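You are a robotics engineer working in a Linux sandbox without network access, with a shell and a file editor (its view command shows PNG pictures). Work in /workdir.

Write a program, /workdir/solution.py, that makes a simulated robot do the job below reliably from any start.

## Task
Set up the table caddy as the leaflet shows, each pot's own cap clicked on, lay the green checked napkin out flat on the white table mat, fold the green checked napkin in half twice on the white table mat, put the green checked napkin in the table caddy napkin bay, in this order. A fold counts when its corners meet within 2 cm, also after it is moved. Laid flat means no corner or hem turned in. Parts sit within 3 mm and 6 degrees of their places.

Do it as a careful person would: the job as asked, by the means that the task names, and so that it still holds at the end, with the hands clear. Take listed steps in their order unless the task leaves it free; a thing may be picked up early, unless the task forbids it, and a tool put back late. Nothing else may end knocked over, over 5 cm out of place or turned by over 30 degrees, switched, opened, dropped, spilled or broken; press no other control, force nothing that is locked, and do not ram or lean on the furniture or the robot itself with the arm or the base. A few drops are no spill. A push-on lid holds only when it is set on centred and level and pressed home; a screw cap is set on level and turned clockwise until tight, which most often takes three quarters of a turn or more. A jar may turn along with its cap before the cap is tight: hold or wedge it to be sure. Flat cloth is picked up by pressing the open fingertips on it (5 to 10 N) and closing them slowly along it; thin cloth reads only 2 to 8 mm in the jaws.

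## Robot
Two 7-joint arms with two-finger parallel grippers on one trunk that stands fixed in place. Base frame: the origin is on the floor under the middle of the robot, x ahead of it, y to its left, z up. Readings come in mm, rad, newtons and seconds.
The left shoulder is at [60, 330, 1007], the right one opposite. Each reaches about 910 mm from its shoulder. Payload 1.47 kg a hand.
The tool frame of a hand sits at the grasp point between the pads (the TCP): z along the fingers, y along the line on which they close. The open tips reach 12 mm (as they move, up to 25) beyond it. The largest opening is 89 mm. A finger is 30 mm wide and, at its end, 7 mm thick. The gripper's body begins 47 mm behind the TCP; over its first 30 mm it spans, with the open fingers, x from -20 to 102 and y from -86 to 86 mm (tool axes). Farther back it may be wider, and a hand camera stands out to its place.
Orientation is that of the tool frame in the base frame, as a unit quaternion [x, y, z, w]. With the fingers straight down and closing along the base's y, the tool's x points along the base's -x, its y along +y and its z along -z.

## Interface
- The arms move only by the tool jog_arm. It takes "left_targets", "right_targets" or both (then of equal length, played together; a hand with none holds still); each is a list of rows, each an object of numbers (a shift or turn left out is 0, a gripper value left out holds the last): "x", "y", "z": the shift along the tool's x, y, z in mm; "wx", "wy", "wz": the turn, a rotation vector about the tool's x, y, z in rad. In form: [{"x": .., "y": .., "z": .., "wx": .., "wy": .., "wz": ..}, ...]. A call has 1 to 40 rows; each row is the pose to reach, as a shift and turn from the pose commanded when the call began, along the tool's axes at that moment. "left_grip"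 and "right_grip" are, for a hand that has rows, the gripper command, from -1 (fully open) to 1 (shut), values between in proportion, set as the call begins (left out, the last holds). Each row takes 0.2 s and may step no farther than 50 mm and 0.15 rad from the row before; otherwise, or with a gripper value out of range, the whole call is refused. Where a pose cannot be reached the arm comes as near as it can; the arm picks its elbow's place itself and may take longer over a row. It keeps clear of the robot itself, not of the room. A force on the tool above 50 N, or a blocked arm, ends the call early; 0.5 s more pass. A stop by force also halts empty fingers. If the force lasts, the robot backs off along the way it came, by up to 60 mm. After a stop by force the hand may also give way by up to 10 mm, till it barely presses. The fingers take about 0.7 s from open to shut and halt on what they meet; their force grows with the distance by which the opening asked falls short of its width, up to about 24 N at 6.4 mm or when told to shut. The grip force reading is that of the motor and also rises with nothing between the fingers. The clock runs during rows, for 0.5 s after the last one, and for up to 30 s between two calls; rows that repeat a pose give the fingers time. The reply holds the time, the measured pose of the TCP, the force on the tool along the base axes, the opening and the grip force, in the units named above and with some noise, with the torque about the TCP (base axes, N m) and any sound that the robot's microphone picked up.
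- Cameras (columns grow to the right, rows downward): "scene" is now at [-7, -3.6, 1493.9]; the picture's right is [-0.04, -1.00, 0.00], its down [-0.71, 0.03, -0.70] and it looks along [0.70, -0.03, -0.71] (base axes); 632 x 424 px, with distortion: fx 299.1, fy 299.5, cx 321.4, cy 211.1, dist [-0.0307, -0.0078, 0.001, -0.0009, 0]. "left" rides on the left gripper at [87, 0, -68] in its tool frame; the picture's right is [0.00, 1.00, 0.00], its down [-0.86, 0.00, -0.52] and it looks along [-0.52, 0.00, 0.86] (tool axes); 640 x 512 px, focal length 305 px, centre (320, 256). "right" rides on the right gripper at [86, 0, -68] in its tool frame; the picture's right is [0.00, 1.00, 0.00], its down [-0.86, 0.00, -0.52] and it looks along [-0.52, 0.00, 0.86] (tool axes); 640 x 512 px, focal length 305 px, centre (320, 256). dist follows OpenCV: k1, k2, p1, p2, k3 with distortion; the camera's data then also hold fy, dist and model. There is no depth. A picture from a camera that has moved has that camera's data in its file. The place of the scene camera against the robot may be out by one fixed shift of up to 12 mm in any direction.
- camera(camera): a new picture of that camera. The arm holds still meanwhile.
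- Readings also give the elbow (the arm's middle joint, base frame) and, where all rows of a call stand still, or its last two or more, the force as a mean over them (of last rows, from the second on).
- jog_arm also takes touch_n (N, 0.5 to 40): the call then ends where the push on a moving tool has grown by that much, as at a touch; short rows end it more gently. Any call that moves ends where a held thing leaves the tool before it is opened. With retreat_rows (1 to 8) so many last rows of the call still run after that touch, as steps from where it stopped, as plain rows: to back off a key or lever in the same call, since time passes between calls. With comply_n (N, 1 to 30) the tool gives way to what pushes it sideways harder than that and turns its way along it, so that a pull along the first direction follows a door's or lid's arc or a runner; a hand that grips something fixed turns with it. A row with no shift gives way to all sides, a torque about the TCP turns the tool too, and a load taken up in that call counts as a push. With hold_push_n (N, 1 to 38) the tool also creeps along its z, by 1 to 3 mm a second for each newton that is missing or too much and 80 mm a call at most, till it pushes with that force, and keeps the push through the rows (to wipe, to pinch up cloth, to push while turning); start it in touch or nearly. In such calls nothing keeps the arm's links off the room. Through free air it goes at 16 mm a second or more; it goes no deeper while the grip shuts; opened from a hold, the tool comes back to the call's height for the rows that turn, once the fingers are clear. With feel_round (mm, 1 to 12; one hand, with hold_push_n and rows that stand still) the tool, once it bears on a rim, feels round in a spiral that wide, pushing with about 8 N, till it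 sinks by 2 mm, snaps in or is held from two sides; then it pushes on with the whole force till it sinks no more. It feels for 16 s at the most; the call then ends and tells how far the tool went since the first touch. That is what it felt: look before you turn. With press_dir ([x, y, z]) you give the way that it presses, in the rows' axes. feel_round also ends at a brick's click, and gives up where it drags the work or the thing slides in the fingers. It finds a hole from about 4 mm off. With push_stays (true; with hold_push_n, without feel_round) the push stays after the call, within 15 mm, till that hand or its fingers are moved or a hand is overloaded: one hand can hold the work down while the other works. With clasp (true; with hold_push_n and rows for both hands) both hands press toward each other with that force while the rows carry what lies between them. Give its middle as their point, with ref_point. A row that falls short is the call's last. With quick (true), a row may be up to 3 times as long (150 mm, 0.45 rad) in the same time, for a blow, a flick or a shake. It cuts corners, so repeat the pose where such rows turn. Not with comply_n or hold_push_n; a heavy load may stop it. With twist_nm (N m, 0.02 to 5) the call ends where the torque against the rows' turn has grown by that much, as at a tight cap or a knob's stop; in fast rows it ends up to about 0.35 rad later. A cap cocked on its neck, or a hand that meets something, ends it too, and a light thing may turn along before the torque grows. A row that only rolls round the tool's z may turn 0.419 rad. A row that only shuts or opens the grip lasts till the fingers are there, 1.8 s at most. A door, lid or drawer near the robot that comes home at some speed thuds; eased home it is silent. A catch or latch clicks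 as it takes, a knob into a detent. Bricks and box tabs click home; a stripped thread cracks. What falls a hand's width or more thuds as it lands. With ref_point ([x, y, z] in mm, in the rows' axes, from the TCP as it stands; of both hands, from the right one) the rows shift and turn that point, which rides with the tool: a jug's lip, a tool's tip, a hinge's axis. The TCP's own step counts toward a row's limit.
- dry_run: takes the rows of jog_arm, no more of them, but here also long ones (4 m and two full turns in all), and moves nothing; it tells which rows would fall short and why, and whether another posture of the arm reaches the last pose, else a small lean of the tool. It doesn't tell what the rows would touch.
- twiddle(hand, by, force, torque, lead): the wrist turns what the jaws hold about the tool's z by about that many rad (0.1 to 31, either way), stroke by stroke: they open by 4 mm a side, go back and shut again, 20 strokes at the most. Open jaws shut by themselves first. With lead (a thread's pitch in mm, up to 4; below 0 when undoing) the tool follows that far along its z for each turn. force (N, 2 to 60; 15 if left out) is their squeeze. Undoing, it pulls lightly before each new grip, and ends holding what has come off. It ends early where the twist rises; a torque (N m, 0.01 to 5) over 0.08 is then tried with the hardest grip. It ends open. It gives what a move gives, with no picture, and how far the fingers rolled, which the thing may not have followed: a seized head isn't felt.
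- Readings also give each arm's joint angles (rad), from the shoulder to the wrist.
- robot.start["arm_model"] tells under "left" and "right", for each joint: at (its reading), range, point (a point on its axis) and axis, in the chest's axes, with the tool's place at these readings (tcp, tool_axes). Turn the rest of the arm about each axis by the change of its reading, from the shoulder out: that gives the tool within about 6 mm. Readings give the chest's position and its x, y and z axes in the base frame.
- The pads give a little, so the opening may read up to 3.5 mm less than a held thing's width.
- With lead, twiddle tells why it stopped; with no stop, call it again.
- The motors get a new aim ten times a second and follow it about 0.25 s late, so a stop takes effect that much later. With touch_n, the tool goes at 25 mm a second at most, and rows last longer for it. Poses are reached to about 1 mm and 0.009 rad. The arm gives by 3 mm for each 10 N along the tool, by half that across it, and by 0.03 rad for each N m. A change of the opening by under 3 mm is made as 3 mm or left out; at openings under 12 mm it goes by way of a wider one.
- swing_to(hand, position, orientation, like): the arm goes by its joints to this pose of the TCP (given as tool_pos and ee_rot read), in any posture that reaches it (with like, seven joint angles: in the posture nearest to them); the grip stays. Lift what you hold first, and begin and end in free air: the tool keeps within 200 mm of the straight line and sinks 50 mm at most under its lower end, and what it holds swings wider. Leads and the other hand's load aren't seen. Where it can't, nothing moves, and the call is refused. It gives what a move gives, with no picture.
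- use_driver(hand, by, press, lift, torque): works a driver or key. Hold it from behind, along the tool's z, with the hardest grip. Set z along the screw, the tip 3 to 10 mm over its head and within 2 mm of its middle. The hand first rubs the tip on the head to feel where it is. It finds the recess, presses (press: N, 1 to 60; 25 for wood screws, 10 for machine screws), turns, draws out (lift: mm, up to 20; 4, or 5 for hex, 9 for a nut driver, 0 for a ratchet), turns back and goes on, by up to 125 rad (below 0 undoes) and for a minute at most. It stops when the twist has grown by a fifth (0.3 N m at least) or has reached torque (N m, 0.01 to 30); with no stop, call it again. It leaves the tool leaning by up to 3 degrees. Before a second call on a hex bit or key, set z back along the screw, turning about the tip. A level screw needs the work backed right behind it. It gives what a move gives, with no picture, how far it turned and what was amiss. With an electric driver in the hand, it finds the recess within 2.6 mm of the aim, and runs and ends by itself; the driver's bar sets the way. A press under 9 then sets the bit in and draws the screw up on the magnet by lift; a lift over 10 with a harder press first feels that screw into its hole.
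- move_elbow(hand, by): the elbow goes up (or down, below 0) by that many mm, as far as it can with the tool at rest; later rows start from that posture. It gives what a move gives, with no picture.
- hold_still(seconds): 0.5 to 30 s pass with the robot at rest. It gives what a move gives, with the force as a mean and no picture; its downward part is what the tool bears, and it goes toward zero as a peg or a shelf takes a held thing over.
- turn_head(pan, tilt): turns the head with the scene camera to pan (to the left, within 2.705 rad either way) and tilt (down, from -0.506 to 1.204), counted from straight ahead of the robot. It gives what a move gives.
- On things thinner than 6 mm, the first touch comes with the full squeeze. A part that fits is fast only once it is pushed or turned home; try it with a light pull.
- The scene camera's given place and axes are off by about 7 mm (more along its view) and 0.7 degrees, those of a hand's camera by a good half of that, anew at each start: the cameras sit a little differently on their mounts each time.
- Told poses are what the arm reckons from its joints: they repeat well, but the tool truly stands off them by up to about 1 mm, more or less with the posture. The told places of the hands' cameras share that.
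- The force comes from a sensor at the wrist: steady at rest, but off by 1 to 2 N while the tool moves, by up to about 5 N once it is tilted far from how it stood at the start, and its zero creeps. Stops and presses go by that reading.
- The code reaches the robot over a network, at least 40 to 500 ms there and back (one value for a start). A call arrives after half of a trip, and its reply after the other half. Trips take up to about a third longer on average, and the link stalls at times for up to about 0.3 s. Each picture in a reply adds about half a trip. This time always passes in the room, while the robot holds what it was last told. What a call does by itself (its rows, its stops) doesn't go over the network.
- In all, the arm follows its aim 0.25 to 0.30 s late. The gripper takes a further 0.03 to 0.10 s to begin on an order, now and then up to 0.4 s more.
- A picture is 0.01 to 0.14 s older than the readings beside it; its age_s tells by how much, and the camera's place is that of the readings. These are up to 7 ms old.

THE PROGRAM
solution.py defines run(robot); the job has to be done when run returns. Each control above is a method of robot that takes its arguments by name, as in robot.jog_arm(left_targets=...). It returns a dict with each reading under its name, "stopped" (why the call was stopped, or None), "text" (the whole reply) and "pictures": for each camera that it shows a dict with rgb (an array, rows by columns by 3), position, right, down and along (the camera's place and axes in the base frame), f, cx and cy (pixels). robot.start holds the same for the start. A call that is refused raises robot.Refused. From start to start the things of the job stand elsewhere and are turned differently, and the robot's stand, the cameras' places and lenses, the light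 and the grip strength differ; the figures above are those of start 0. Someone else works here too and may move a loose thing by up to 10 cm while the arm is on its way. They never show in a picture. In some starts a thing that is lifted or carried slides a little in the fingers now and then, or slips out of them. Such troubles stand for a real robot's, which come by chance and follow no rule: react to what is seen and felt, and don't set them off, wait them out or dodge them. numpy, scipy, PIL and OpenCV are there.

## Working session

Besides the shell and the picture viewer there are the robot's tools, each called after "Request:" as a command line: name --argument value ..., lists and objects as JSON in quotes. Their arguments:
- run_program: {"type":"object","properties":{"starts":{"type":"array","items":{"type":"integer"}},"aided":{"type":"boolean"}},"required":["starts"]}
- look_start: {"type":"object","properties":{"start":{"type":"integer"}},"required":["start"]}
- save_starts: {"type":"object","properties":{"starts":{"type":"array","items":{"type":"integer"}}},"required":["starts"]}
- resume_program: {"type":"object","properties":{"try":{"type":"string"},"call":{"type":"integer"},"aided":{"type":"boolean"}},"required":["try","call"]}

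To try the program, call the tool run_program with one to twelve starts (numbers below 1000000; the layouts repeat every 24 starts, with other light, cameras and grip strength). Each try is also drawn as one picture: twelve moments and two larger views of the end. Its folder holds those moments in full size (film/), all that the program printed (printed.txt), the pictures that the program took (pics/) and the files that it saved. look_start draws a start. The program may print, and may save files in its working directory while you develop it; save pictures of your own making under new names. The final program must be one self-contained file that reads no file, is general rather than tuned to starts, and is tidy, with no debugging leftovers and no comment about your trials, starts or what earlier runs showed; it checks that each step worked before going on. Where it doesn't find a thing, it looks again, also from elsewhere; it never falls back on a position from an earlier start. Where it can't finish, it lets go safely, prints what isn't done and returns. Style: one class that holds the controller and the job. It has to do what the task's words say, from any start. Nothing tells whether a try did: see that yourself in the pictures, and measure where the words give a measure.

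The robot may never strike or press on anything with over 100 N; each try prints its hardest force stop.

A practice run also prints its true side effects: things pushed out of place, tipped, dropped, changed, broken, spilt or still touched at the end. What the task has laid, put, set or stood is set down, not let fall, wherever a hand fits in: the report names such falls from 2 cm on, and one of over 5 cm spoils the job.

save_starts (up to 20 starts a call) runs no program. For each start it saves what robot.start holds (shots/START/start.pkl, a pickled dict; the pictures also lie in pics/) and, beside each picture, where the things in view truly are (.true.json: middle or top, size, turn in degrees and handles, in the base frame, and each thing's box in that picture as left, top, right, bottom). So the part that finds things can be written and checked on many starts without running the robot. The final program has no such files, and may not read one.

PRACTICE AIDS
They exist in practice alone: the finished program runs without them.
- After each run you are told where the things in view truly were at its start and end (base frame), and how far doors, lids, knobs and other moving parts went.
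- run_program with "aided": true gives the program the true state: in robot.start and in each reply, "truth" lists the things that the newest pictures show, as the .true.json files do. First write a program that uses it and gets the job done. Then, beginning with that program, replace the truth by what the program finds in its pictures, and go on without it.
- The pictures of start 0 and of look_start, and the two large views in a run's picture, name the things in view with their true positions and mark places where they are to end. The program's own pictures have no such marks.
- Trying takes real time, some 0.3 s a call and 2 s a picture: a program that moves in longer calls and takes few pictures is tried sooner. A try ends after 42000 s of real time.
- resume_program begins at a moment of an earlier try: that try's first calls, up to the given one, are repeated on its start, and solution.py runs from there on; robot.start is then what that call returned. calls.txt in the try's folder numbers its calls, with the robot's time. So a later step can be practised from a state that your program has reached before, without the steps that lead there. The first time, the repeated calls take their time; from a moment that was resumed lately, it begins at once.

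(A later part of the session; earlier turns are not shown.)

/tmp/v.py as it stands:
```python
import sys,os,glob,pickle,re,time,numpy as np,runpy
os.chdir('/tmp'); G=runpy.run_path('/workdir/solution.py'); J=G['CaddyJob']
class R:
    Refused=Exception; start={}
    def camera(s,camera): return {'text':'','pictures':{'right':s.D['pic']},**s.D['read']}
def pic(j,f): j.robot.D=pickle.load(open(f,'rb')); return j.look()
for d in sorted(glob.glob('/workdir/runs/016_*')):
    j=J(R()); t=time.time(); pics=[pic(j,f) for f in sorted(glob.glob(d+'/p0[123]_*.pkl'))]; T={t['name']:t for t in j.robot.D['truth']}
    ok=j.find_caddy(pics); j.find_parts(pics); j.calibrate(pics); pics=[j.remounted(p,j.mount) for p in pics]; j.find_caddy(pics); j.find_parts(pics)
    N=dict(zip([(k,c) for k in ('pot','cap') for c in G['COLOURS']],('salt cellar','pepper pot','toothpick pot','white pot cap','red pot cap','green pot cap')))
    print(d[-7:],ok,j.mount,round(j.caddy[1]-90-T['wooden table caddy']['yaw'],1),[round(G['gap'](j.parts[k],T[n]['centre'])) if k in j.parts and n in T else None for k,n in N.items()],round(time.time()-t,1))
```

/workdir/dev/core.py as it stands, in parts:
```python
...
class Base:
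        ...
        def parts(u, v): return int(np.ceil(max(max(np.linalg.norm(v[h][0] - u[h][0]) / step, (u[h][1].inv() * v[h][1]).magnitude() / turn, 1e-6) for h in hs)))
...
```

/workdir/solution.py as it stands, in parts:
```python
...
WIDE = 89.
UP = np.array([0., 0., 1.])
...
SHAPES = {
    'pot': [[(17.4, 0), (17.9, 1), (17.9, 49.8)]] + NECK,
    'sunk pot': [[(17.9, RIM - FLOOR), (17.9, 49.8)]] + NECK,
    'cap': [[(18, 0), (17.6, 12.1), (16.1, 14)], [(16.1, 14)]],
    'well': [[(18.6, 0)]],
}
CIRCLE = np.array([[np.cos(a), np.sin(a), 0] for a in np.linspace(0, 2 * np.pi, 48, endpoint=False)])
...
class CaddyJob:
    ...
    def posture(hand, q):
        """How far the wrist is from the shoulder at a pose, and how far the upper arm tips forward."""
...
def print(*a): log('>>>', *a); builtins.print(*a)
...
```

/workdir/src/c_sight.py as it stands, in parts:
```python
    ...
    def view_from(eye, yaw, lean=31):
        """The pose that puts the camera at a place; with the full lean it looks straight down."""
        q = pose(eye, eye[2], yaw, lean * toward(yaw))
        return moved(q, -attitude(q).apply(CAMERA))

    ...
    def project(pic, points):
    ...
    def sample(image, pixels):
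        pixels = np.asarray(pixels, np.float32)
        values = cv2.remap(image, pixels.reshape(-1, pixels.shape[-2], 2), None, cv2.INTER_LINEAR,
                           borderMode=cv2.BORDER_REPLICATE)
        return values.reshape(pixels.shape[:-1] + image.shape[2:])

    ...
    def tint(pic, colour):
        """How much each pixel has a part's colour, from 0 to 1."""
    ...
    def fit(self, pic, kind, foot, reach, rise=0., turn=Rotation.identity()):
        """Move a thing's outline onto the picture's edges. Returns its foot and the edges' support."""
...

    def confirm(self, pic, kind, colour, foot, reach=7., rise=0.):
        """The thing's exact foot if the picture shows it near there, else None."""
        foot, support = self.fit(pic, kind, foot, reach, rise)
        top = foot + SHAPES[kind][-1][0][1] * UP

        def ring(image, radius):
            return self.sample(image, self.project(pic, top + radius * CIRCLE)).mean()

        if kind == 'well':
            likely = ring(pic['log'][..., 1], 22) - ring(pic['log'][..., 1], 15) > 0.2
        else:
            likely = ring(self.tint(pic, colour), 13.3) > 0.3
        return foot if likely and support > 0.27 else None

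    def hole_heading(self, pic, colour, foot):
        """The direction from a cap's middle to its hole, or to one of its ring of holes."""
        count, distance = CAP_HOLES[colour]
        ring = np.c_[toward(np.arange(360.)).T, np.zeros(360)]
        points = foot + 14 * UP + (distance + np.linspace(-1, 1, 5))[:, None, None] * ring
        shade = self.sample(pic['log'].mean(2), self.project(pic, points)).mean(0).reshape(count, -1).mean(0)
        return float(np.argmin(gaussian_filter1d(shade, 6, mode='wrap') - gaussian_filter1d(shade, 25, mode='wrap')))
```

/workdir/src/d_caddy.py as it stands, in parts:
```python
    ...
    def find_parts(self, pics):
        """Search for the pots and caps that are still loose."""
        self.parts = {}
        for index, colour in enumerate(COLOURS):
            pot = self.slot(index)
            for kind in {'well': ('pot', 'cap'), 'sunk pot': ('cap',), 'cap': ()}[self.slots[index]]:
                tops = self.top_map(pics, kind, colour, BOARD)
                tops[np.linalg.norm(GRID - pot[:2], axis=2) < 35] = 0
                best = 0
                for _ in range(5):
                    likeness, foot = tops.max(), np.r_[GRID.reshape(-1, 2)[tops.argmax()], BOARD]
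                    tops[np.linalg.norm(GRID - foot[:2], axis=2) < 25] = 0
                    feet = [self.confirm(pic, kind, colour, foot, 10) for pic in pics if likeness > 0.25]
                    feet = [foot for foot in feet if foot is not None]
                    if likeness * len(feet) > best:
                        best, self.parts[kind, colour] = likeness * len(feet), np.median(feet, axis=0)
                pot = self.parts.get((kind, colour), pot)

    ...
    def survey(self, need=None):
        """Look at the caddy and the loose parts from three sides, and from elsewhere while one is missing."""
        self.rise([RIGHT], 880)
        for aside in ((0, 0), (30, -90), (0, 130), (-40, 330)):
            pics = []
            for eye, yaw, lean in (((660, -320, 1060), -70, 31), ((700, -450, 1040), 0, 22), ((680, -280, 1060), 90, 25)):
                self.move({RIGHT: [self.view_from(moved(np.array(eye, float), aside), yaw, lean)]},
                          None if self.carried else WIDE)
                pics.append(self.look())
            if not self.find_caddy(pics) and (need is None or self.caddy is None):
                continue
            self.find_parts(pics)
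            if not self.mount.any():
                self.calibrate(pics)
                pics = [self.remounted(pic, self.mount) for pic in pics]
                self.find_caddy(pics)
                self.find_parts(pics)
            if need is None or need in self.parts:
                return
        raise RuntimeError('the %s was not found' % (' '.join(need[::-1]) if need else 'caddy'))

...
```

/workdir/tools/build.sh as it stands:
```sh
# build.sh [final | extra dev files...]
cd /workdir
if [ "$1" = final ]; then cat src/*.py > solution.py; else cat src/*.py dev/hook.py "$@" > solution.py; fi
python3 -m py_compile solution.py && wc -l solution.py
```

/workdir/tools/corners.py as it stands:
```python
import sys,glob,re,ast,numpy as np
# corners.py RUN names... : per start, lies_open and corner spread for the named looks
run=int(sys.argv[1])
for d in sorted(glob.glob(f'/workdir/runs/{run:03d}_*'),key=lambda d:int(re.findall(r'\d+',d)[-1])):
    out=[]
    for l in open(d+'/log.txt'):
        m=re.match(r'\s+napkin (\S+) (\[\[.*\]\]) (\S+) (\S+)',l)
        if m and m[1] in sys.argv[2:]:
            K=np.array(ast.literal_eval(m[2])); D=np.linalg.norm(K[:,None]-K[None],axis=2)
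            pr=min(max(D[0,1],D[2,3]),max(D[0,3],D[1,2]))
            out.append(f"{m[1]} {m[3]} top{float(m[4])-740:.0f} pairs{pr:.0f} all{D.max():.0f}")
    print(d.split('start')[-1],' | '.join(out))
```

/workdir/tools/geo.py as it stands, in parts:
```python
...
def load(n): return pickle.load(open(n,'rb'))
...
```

```bash
cd /workdir; python3 - <<'E'
import re
p='src/c_sight.py'; s=open(p).read()
old=s[s.index("    def confirm(self"):s.index("    def hole_heading")]
new='''    def match(self, pic, kind, colour, foot, reach, rise=0.):
        """The foot of such a thing near a place, and by how much the picture bears it out."""
        foot, support = self.fit(pic, kind, foot, reach, rise)
        top = foot + SHAPES[kind][-1][0][1] * UP

        def ring(image, radius):
            return self.sample(image, self.project(pic, top + radius * CIRCLE)).mean()

        if kind == 'well':
            likely = ring(pic['log'][..., 1], 22) - ring(pic['log'][..., 1], 15) > 0.2
        else:
            likely = ring(self.tint(pic, colour), 13.3) > 0.3
        return foot, max(support - 0.27, 0) if likely else 0

    def confirm(self, pic, kind, colour, foot, reach=7., rise=0.):
        """The thing's exact foot if the picture shows it near there, else None."""
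        foot, merit = self.match(pic, kind, colour, foot, reach, rise)
        return foot if merit else None

'''
open(p,'w').write(s.replace(old,new))
p='src/d_caddy.py'; s=open(p).read()
old=s[s.index("                    feet = [self.confirm(pic, kind, colour, foot, 10)"):s.index("                pot = self.parts.get(")]
new='''                    found = [self.match(pic, kind, colour, foot, 10) for pic in pics if likeness > 0.25]
                    merit = likeness * sum(merit for _, merit in found)
                    if merit > best:
                        best, self.parts[kind, colour] = merit, np.median([f for f, m in found if m], axis=0)
'''
s=s.replace(old,new)
s=s.replace("""((660, -320, 1060), -70, 31), ((700, -450, 1040), 0, 22), ((680, -280, 1060), 90, 25)):""","""((660, -340, 1060), -70, 31), ((720, -460, 1040), 0, 22), ((690, -270, 1060), 90, 22)):""")
s=s.replace("""                          None if self.carried else WIDE)""","""                          None if self.carried else WIDE, span=None)""")
s=s.replace("((0, 0), (30, -90), (0, 130), (-40, 330))","((0, 0), (0, -90), (10, 130), (-30, 310))")
open(p,'w').write(s)
p='src/z_job.py'; s=open(p).read()
open(p,'w').write(s.replace("(660, -320, 1060), -70","(660, -340, 1060), -70"))
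E
bash tools/build.sh; python3 /tmp/v.py; python3 /tmp/u.py; cd /tmp; python3 - <<'E'
import runpy,numpy as np
G=runpy.run_path('/workdir/solution.py'); J=G['CaddyJob']
for aside in ((0, 0), (0, -90), (10, 130), (-30, 310)):
    print([np.round(J.posture('right',J.view_from(G['moved'](np.array(eye,float),aside),yaw,lean))).tolist() for eye,yaw,lean in (((660, -340, 1060), -70, 31), ((720, -460, 1040), 0, 22), ((690, -270, 1060), 90, 22))])
E
```

```text
740 solution.py
start16 True [ 0.1 -1.1  2.2 -0.   1.1  0. ] 0.1 [2, 1, 1, 2, 1, 2] 4.8
start19 True [ 3.3  0.6  2.5  0.5  0.3 -0.5] -0.4 [1, 1, 1, 2, 2, 2] 4.7
_start4 True [ 3.  -2.7  3.  -1.   0.2 -0.6] 0.4 [1, 1, 1, 1, 1, 2] 4.7
_start7 True [  0.2  -0.7 -11.7   0.3  -0.7   1.2] -0.3 [1, 1, 1, 1, 1, 1] 4.7
_start0 True [ 1.8  2.   0.5 -1.3  0.6 -3.5] 0.3 [1, 1, 2, 1, 1, 0] 4.5 0.8 -0.2 0.9 3.6 2.0 2.1 
_start1 True [-0.5  1.5  5.2  1.4  0.5  0.3] -0.4 [1, 1, 1, 1, 1, 1] 4.4 0.1 -0.3 0.2 2.8 0.7 1.1 
start16 True [-0.2 -1.5  3.8  0.2  0.2 -0.2] 0.1 [1, 1, 1, 1, 1, 0] 4.4 0.5 0.2 0.0 3.1 1.3 1.4 
_start2 True [ 1.5  1.1 -2.6 -0.7 -0.2  1.5] -0.3 [1, 1, 1, 0, 1, 1] 4.3 0.3 0.2 0.2 1.8 0.6 0.6 
_start3 True [-1.1 -2.  -0.   2.9 -0.3 -0.8] -0.6 [1, 1, 1, 1, 1, 1] 4.6 0.5 -0.2 -0.6 2.3 1.2 1.4 
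_start4 True [ 3.3 -4.1  2.8  0.2  0.7 -0.8] 0.4 [1, 1, 1, 1, 1, 2] 4.8 0.6 0.2 1.1 3.1 1.8 2.4 
_start7 True [  0.7  -1.2 -10.5   1.1  -0.2   1.2] -0.2 [1, 1, 0, 0, 1, 0] 5.0 0.0 -0.5 0.0 2.5 0.8 0.7 
_start9 True [ 3.7  1.4  2.6 -0.4  0.2 -1.2] -0.2 [1, 1, 2, 2, 2, 1] 4.4 0.5 0.2 0.4 3.5 1.0 1.3 
[[511.0, 31.0], [479.0, 26.0], [591.0, 45.0]]
[[494.0, 28.0], [507.0, 31.0], [610.0, 50.0]]
[[566.0, 42.0], [473.0, 25.0], [594.0, 46.0]]
[[636.0, 62.0], [466.0, 24.0], [592.0, 46.0]]
```

```bash
cd /workdir; sed -i 's/(-30, 310))/(-50, 290))/' src/d_caddy.py; bash tools/build.sh
```

```text
740 solution.py
```

Request:
run_program --starts '[4,7,16]' --aided true

```text
start 4: the program ran to its end; ended at 180 s after 94 calls; force stops 0; side effects: none; picture: runs/017_start4/film.png
truly, at the start (base frame, mm): wooden table caddy middle [713.0, -215.0, 756.0], turned -83.0 degrees; salt cellar middle [606.0, -400.0, 778.0], turned 166.0 degrees; pepper pot middle [673.0, -417.0, 778.0], turned 166.0 degrees; toothpick pot middle [741.0, -434.0, 778.0], turned 166.0 degrees; white pot cap middle [656.0, -485.0, 755.0], turned 166.0 degrees; red pot cap middle [724.0, -502.0, 755.0], turned 166.0 degrees; green pot cap middle [589.0, -468.0, 755.0], turned 166.0 degrees; green checked napkin middle [688.0, 350.0, 759.0], its own corners [[692.0, 364.0, 741.0], [604.0, 409.0, 741.0], [657.0, 300.0, 741.0], [834.0, 322.0, 741.0]], 25% lying open; white table mat top [735.0, 79.0, 740.0], turned -90.0 degrees; table caddy napkin bay top [746.0, -210.0, 746.0], turned -83.0 degrees
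truly, at the end (base frame, mm): wooden table caddy middle [713.0, -215.0, 756.0], turned -82.0 degrees; salt cellar middle [606.0, -162.0, 776.0], turned -83.0 degrees; pepper pot middle [614.0, -228.0, 776.0], turned -83.0 degrees; toothpick pot middle [623.0, -293.0, 776.0], turned -83.0 degrees; white pot cap middle [606.0, -162.0, 804.0], turned -82.0 degrees; red pot cap middle [614.0, -228.0, 804.0], turned -83.0 degrees; green pot cap middle [623.0, -293.0, 804.0], turned -83.0 degrees; green checked napkin middle [688.0, 350.0, 759.0], its own corners [[692.0, 364.0, 741.0], [604.0, 409.0, 741.0], [657.0, 300.0, 741.0], [834.0, 322.0, 741.0]], 25% lying open; white table mat top [735.0, 79.0, 740.0], turned -90.0 degrees; table caddy napkin bay top [746.0, -210.0, 746.0], turned -82.0 degrees; little grey board middle [666.0, -451.0, 744.0], turned -104.0 degrees; table caddy leaflet middle [1021.0, -103.0, 873.0], turned -100.0 degrees
Done.

start 7: the program ran to its end; ended at 187 s after 106 calls; force stops 0; side effects: none; picture: runs/017_start7/film.png
truly, at the start (base frame, mm): wooden table caddy middle [702.0, -218.0, 756.0], turned -71.0 degrees; salt cellar middle [603.0, -422.0, 778.0], turned -176.0 degrees; pepper pot middle [673.0, -418.0, 778.0], turned -176.0 degrees; toothpick pot middle [743.0, -413.0, 778.0], turned -176.0 degrees; white pot cap middle [678.0, -487.0, 755.0], turned -176.0 degrees; red pot cap middle [748.0, -483.0, 755.0], turned -176.0 degrees; green pot cap middle [608.0, -492.0, 755.0], turned -176.0 degrees; green checked napkin middle [688.0, 350.0, 759.0], its own corners [[692.0, 364.0, 741.0], [604.0, 409.0, 741.0], [657.0, 300.0, 741.0], [834.0, 322.0, 741.0]], 25% lying open; white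 table mat top [735.0, 79.0, 740.0], turned -90.0 degrees; table caddy napkin bay top [733.0, -208.0, 746.0], turned -71.0 degrees
truly, at the end (base frame, mm): wooden table caddy middle [702.0, -219.0, 756.0], turned -71.0 degrees; salt cellar middle [586.0, -189.0, 776.0], turned -72.0 degrees; pepper pot middle [608.0, -251.0, 776.0], turned -72.0 degrees; toothpick pot middle [629.0, -314.0, 776.0], turned -71.0 degrees; white pot cap middle [586.0, -189.0, 804.0], turned -71.0 degrees; red pot cap middle [608.0, -251.0, 804.0], turned -71.0 degrees; green pot cap middle [629.0, -314.0, 804.0], turned -73.0 degrees; green checked napkin middle [688.0, 350.0, 759.0], its own corners [[692.0, 364.0, 741.0], [604.0, 409.0, 741.0], [657.0, 300.0, 741.0], [834.0, 322.0, 741.0]], 25% lying open; white table mat top [735.0, 79.0, 740.0], turned -90.0 degrees; table caddy napkin bay top [733.0, -209.0, 746.0], turned -71.0 degrees; little grey board middle [677.0, -452.0, 744.0], turned -86.0 degrees; table caddy leaflet middle [1036.0, -120.0, 873.0], turned -98.0 degrees
Trouble: the part is not in the fingers
Done.

start 16: the program ran to its end; ended at 161 s after 93 calls; force stops 0; side effects: none; picture: runs/017_start16/film.png
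truly, at the start (base frame, mm): wooden table caddy middle [732.0, -216.0, 756.0], turned -102.0 degrees; salt cellar middle [637.0, -404.0, 778.0], turned 163.0 degrees; pepper pot middle [704.0, -425.0, 778.0], turned 163.0 degrees; toothpick pot middle [771.0, -446.0, 778.0], turned 163.0 degrees; white pot cap middle [683.0, -492.0, 755.0], turned 163.0 degrees; red pot cap middle [750.0, -513.0, 755.0], turned 163.0 degrees; green pot cap middle [616.0, -471.0, 755.0], turned 163.0 degrees; green checked napkin middle [688.0, 350.0, 759.0], its own corners [[692.0, 364.0, 741.0], [604.0, 409.0, 741.0], [657.0, 300.0, 741.0], [834.0, 322.0, 741.0]], 25% lying open; white table mat top [735.0, 79.0, 740.0], turned -90.0 degrees; table caddy napkin bay top [764.0, -223.0, 746.0], turned -102.0 degrees
truly, at the end (base frame, mm): wooden table caddy middle [732.0, -216.0, 756.0], turned -102.0 degrees; salt cellar middle [648.0, -131.0, 776.0], turned -102.0 degrees; pepper pot middle [634.0, -196.0, 776.0], turned -101.0 degrees; toothpick pot middle [621.0, -260.0, 776.0], turned -101.0 degrees; white pot cap middle [648.0, -131.0, 804.0], turned -102.0 degrees; red pot cap middle [634.0, -196.0, 804.0], turned -101.0 degrees; green pot cap middle [621.0, -260.0, 804.0], turned -103.0 degrees; green checked napkin middle [688.0, 350.0, 759.0], its own corners [[692.0, 364.0, 741.0], [604.0, 409.0, 741.0], [657.0, 300.0, 741.0], [834.0, 322.0, 741.0]], 25% lying open; white table mat top [735.0, 79.0, 740.0], turned -90.0 degrees; table caddy napkin bay top [764.0, -223.0, 746.0], turned -102.0 degrees; little grey board middle [695.0, -457.0, 744.0], turned -107.0 degrees
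Done.
```

```bash
cd /workdir; grep -n -B12 -A14 Trouble runs/017_start7/log.txt | cut -c1-170; cat shots/0/pics/000_scene.true.json | python3 -c "
import json,sys
for t in json.load(sys.stdin)['things']:
    if 'bay' in t['name'] or 'napkin' in t['name'] or 'caddy' in t['name']: print(t)"
```

```text
97-   turn 0.4
98-#74 t=129 move<put_cap r[608,-251,817,95,0,0] w=0.0 Fz=-0.6
99-#75 t=133 shift<put_cap r[610,-251,812,95,0,0] w=0.0 Fz=2.1 ! heard: snap
100-#76 t=134 shift<rise r[608,-251,859,95,0,0] w=0.0 Fz=-0.6
101-#77 t=137 move<pick_part r[609,-493,822,4,0,0] w=57.9 Fz=-0.2
102-   look p19_pick_part after #78
103-   confirm cap green [ 608.2 -492.2  748. ] -> [ 608.6 -491.8  748.5] 0.42
104-   turn 105.4
105-#79 t=139 move<pick_part r[608,-491,774,4,0,0] w=57.9 Fz=-0.4
106-#80 t=142 shift<pick_part r[609,-492,746,4,0,0] w=57.9 Fz=0.0
107-#81 t=143 shift<pick_part r[609,-491,749,4,0,0] w=57.9 Fz=-0.4
108-#82 t=144 shift<grip r[609,-492,749,4,0,0] w=0.0 Fz=-0.5
109:>>> Trouble: the part is not in the fingers
110-#83 t=146 shift<grip r[609,-492,749,4,0,0] w=57.9 Fz=-0.4
111-#84 t=147 shift<rise l[680,390,900,0,0,0] w=88.8 Fz=0.1 r[608,-492,880,4,0,0] w=57.9 Fz=-0.5
112-#85 t=150 move<survey r[651,-317,937,-70,11,-29] w=88.8 Fz=-0.2
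113-   look p20_survey after #86
114-#87 t=153 move<survey r[674,-459,923,0,22,0] w=88.8 Fz=-0.1
115-   look p21_survey after #88
116-#89 t=157 move<survey r[690,-315,942,90,0,22] w=88.8 Fz=-0.7
117-   look p22_survey after #90
118-   caddy (array([ 607.6, -251.4]), 18.57828280857369) {'gcap': array([ 660. , -452.6])}
119-#91 t=162 move<pick_part r[660,-453,822,4,0,0] w=57.9 Fz=-0.5
120-   look p23_pick_part after #92
121-   confirm cap green [ 660.  -452.6  748. ] -> [ 659.7 -452.6  748.2] 0.43
122-   turn 109.6
123-#93 t=163 move<pick_part r[660,-453,775,4,0,0] w=57.9 Fz=-0.2
{'name': 'wooden table caddy', 'centre': [688.0, -230.0, 756.0], 'size': [216.0, 284.0, 32.0], 'yaw': -96.0, 'tilt': 0, 'foot_top_z': [740.0, 772.0], 'box': [345, 180, 416, 249]}
{'name': 'green checked napkin', 'centre': [688.0, 350.0, 759.0], 'corners': [[773.0, 246.0, 756.0], [836.0, 318.0, 755.0], [687.0, 427.0, 741.0], [598.0, 368.0, 755.0]], 'top_z': 806.0, 'own_corners': [[692.0, 364.0, 741.0], [604.0, 409.0, 741.0], [657.0, 300.0, 741.0], [834.0, 322.0, 741.0]], 'lies_open': 0.25, 'box': [179, 208, 239, 241]}
{'name': 'table caddy napkin bay', 'top': [721.0, -233.0, 746.0], 'size': [200.0, 202.0], 'yaw': -96.0}
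```

```bash
cd /workdir; python3 -c "import mujoco" 2>&1 | tail -1; ls runs/013_start7 runs/014_start11; python3 tools/corners.py 13 fold1 fold2 again; python3 tools/corners.py 14 fold1 fold2 again;  python3 tools/corners.py 12 flat fold1 fold2 end; grep -E "napkin|held|hang3|laid2" runs/013_start7/log.txt runs/014_start11/log.txt | sed -E 's/ q=.*//; s/^runs.//; s/.log.txt//' | cut -c1-170; python3 - <<'E'
import cv2,pickle,glob,numpy as np
ims=[]
for d in ('013_start7','014_start11'):
    for n in ('fold1','fold2','again'):
        f=glob.glob(f'/workdir/runs/{d}/p*_{n}.pkl')
        ims.append(pickle.load(open(f[0],'rb'))['pic']['rgb'][:400,60:580,::-1] if f else np.zeros((400,520,3),np.uint8))
cv2.imwrite('/workdir/view/a.png',np.vstack([np.hstack(ims[:3]),np.hstack(ims[3:])]))
E
```

```text
runs/013_start7:
calls.txt
film
film.png
log.txt
p01_fold1.pkl
p02_hang2.pkl
p03_laid2.pkl
p04_fold2.pkl
p05_hang3.pkl
p06_again.pkl
pics
printed.txt
solution.py

runs/014_start11:
calls.txt
film
film.png
log.txt
p01_fold1.pkl
p02_hang2.pkl
p03_laid2.pkl
pics
printed.txt
solution.py
7 fold1 0.5 top15 pairs5 all335 | fold2 0.27 top20 pairs5 all15 | again 0.2 top44 pairs21 all95
11 fold1 0.5 top15 pairs3 all335
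0 flat 0.98 top18 pairs333 all472 | fold1 0.47 top47 pairs265 all277 | fold2 0.2 top57 pairs129 all192 | end 0.24 top58 pairs140 all170
1 flat 0.98 top10 pairs329 all470 | fold1 0.49 top15 pairs4 all331 | fold2 0.15 top97 pairs76 all195 | end 0.26 top49 pairs101 all162
2 flat 1.0 top6 pairs330 all472 | fold1 0.51 top13 pairs2 all336 | fold2 0.25 top31 pairs11 all23 | end 0.34 top55 pairs63 all198
3 flat 0.92 top17 pairs331 all465 | fold1 0.51 top30 pairs60 all351 | fold2 0.25 top43 pairs81 all98 | end 0.31 top55 pairs48 all216
4 flat 0.97 top7 pairs331 all473 | fold1 0.49 top16 pairs10 all335 | fold2 0.48 top21 pairs13 all329 | end 0.46 top36 pairs22 all316
5 flat 0.98 top11 pairs332 all470 | fold1 0.49 top15 pairs3 all333 | fold2 0.49 top14 pairs4 all333 | end 0.36 top58 pairs169 all329
6 flat 0.99 top8 pairs332 all471 | fold1 0.5 top15 pairs7 all335 | fold2 0.27 top43 pairs91 all104 | end 0.34 top49 pairs131 all255
7 flat 0.99 top6 pairs331 all470 | fold1 0.5 top15 pairs5 all335 | fold2 0.26 top21 pairs9 all18 | end 0.26 top23 pairs5 all17
8 flat 0.98 top17 pairs333 all473 | fold1 0.49 top17 pairs12 all336 | fold2 0.26 top31 pairs14 all26 | end 0.29 top55 pairs57 all204
9 flat 0.98 top14 pairs332 all472 | fold1 0.5 top14 pairs13 all338 | fold2 0.27 top46 pairs182 all291 | end 0.28 top42 pairs189 all295
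10 flat 0.97 top9 pairs331 all472 | fold1 0.49 top16 pairs8 all336 | fold2 0.27 top56 pairs161 all309 | end 0.36 top52 pairs133 all198
11 flat 0.98 top6 pairs333 all473 | fold1 0.5 top15 pairs3 all335 | fold2 0.25 top23 pairs8 all30 | end 0.29 top65 pairs108 all197
013_start7:   napkin fold1 [[735.0, -71.0, 741.0], [740.0, -71.0, 741.0], [739.0, 264.0, 741.0], [740.0, 261.0, 741.0]] 0.5 755.0
013_start7:held t=144.8 l [716, 95, 759, 0, 3, 0] F=[0.0, 0.2, -0.2] w=3.9 gf=23.8
013_start7:held t=144.8 r [609, 95, 765, 0, 28, 0] F=[0.5, 0.3, -0.2] w=2.7 gf=23.3
013_start7:   napkin hang2 [[808.0, 144.0, 773.0], [809.0, 132.0, 774.0], [785.0, 139.0, 772.0], [785.0, 138.0, 777.0]] 0.08 933.0
013_start7:laid2 t=154.3 l [619, 114, 751, 90, 30, 0] F=[0.5, 0.0, 0.5] w=3.9 gf=22.7
013_start7:laid2 t=154.3 r [619, 7, 754, 90, 30, 28] F=[0.1, -0.4, 1.7] w=2.7 gf=23.0
013_start7:   napkin laid2 [[749.0, 155.0, 741.0], [749.0, 154.0, 742.0], [748.0, 142.0, 741.0], [747.0, 143.0, 741.0]] 0.24 775.0
013_start7:   napkin fold2 [[686.0, 171.0, 741.0], [681.0, 172.0, 741.0], [687.0, 158.0, 741.0], [686.0, 159.0, 741.0]] 0.27 760.0
013_start7:held t=175.6 r [555, 60, 761, 101, 0, 0] F=[0.3, -0.2, -0.5] w=2.1 gf=22.8
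013_start7:hang3 t=178.8 r [673, 82, 933, 101, 10, 7] F=[0.4, -0.2, -0.4] w=2.1 gf=23.0
013_start7:   napkin hang3 [[705.0, 102.0, 741.0], [667.0, 146.0, 777.0], [636.0, 127.0, 773.0], [698.0, 93.0, 741.0]] 0.13 948.0
013_start7:   napkin again [[693.0, 79.0, 741.0], [768.0, 111.0, 748.0], [772.0, 92.0, 741.0], [677.0, 87.0, 741.0]] 0.2 784.0
014_start11:   napkin fold1 [[739.0, -68.0, 741.0], [742.0, -69.0, 742.0], [741.0, 266.0, 741.0], [741.0, 264.0, 741.0]] 0.5 755.0
014_start11:held t=152.8 l [720, 97, 758, 0, 3, 0] F=[0.0, -0.1, 0.3] w=11.8 gf=22.0
014_start11:held t=152.8 r [612, 98, 761, 0, 28, 0] F=[-0.7, -1.1, -0.7] w=3.0 gf=6.8
014_start11:   napkin hang2 [[809.0, 100.0, 743.0], [825.0, 130.0, 782.0], [801.0, 127.0, 762.0], [785.0, 100.0, 745.0]] 0.07 934.0
014_start11:laid2 t=161.1 l [621, 116, 752, 89, 42, 0] F=[0.2, -1.6, 2.2] w=2.7 gf=11.6
014_start11:laid2 t=161.1 r [621, 6, 756, 90, 43, 28] F=[-1.8, 0.4, -0.4] w=3.0 gf=7.0
014_start11:   napkin laid2 [[780.0, 119.0, 741.0], [743.0, 147.0, 741.0], [762.0, 133.0, 742.0], [760.0, 94.0, 741.0]] 0.25 776.0
```

View /workdir/view/a.png

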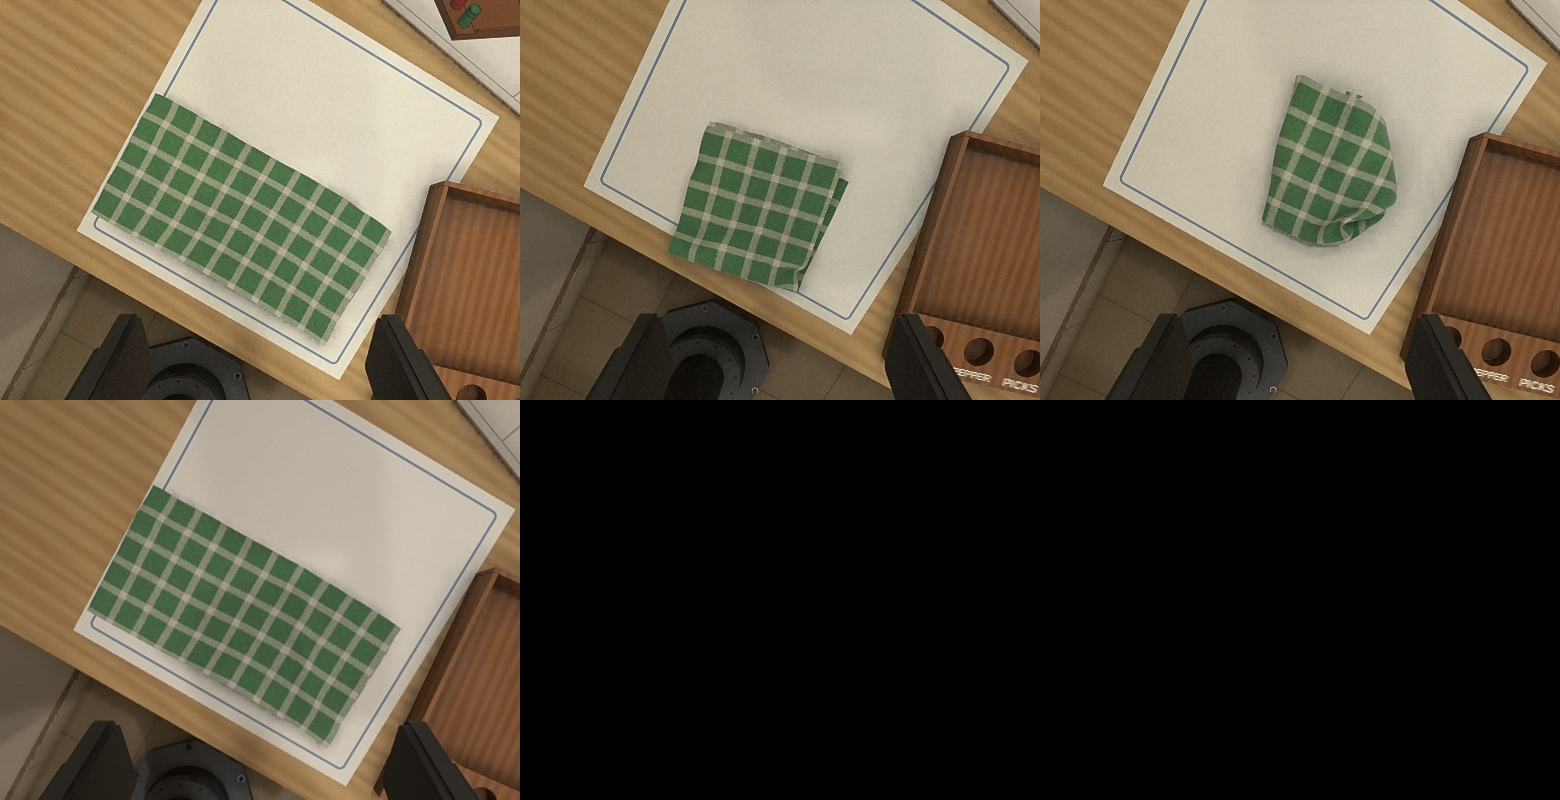

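```bash
cd /workdir; for k in 0 1 2 3 4 5 6 7 8 9 10 11; do echo -n "$k: "; awk '/napkin fold1/{f=1} f' runs/012_start$k/log.txt | grep -E "^(shut|held|laid2|laid3)|napkin fold2" | sed -E 's/napkin fold2.*/||/; s/ t=[0-9.]+//; s/ \[[-0-9]+, [-0-9]+, ([0-9]+),[^]]*\] F=\[[^,]*, [^,]*, ([^]]*)\] w=([0-9.]+) gf=([0-9]+).*/ z\1 F\2 w\3/; s/^shut/S/; s/^held/H/; s/^laid./L/' | sed -E 's/^([HL] .) z[0-9]+ F[^ ]+/\1/' | tr '\n' ';'; echo; done; python3 - <<'E'
import cv2,pickle,glob,numpy as np
ims=[]
for d,n,b in (('012_start2','kite',(60,20,480,335)),('012_start2','fold2',(170,130,380,287)),('012_start7','fold2',(200,130,410,287)),('012_start11','fold2',(170,130,380,287))):
    f=glob.glob(f'/workdir/runs/{d}/p*_{n}.pkl')
    im=pickle.load(open(f[0],'rb'))['pic']['rgb'][b[1]:b[3],b[0]:b[2],::-1]
    ims.append(cv2.resize(im,(640,480),interpolation=cv2.INTER_CUBIC))
cv2.imwrite('/workdir/view/a.png',np.vstack([np.hstack(ims[:2]),np.hstack(ims[2:])]))
E
```

```text
0: S r z749 F10.4 w1.9;H r w1.9;L r w1.9;   ||;S r z742 F12.0 w1.9;H r w1.9;L r w1.9;
1: S r z745 F9.8 w1.4;H r w1.4;L r w0.0;   ||;S r z746 F11.9 w9.2;H r w4.1;L r w3.7;
2: S r z745 F14.5 w3.5;H r w3.2;L r w3.2;   ||;S r z743 F11.6 w3.5;H r w2.0;L r w2.0;
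3: S r z745 F9.8 w2.9;H r w1.9;L r w1.9;   ||;S r z762 F10.9 w1.6;H r w1.6;L r w1.6;
4: S r z745 F13.8 w0.3;H r w0.0;L r w0.0;   ||;S r z742 F10.9 w2.0;H r w2.0;L r w2.0;
5: S r z745 F10.4 w0.0;H r w0.0;L r w0.0;   ||;S r z743 F10.8 w1.7;H r w1.7;L r w1.7;
6: S l z743 F9.9 w2.4;S r z747 F9.7 w2.8;H l w2.4;H r w2.8;L l w2.4;L r w2.8;   ||;S r z742 F10.3 w2.0;H r w2.0;L r w2.0;
7: S l z743 F9.3 w3.3;S r z747 F9.5 w3.3;H l w3.3;H r w3.3;L l w3.3;L r w3.3;   ||;S r z743 F11.3 w3.6;H r w3.3;L r w3.3;
8: S l z743 F14.5 w3.5;S r z747 F14.0 w3.2;H l w3.5;H r w3.2;L l w3.5;L r w3.2;   ||;S r z743 F11.0 w3.5;H r w2.0;L r w2.0;
9: S l z743 F13.6 w2.0;S r z749 F-0.4 w0.0;H l w2.0;H r w0.0;L l w2.0;L r w0.0;   ||;S r z742 F8.7 w0.0;H r w0.0;L r w0.0;
10: S l z743 F10.8 w7.6;S r z748 F10.0 w0.5;H l w2.1;H r w0.0;L l w1.6;L r w0.0;   ||;S r z744 F11.8 w10.8;H r w3.7;L r w3.7;
11: S l z743 F11.9 w3.4;S r z747 F11.2 w2.3;H l w3.4;H r w2.3;L l w2.3;L r w2.3;   ||;S r z742 F10.3 w2.7;H r w1.9;L r w1.9;
```

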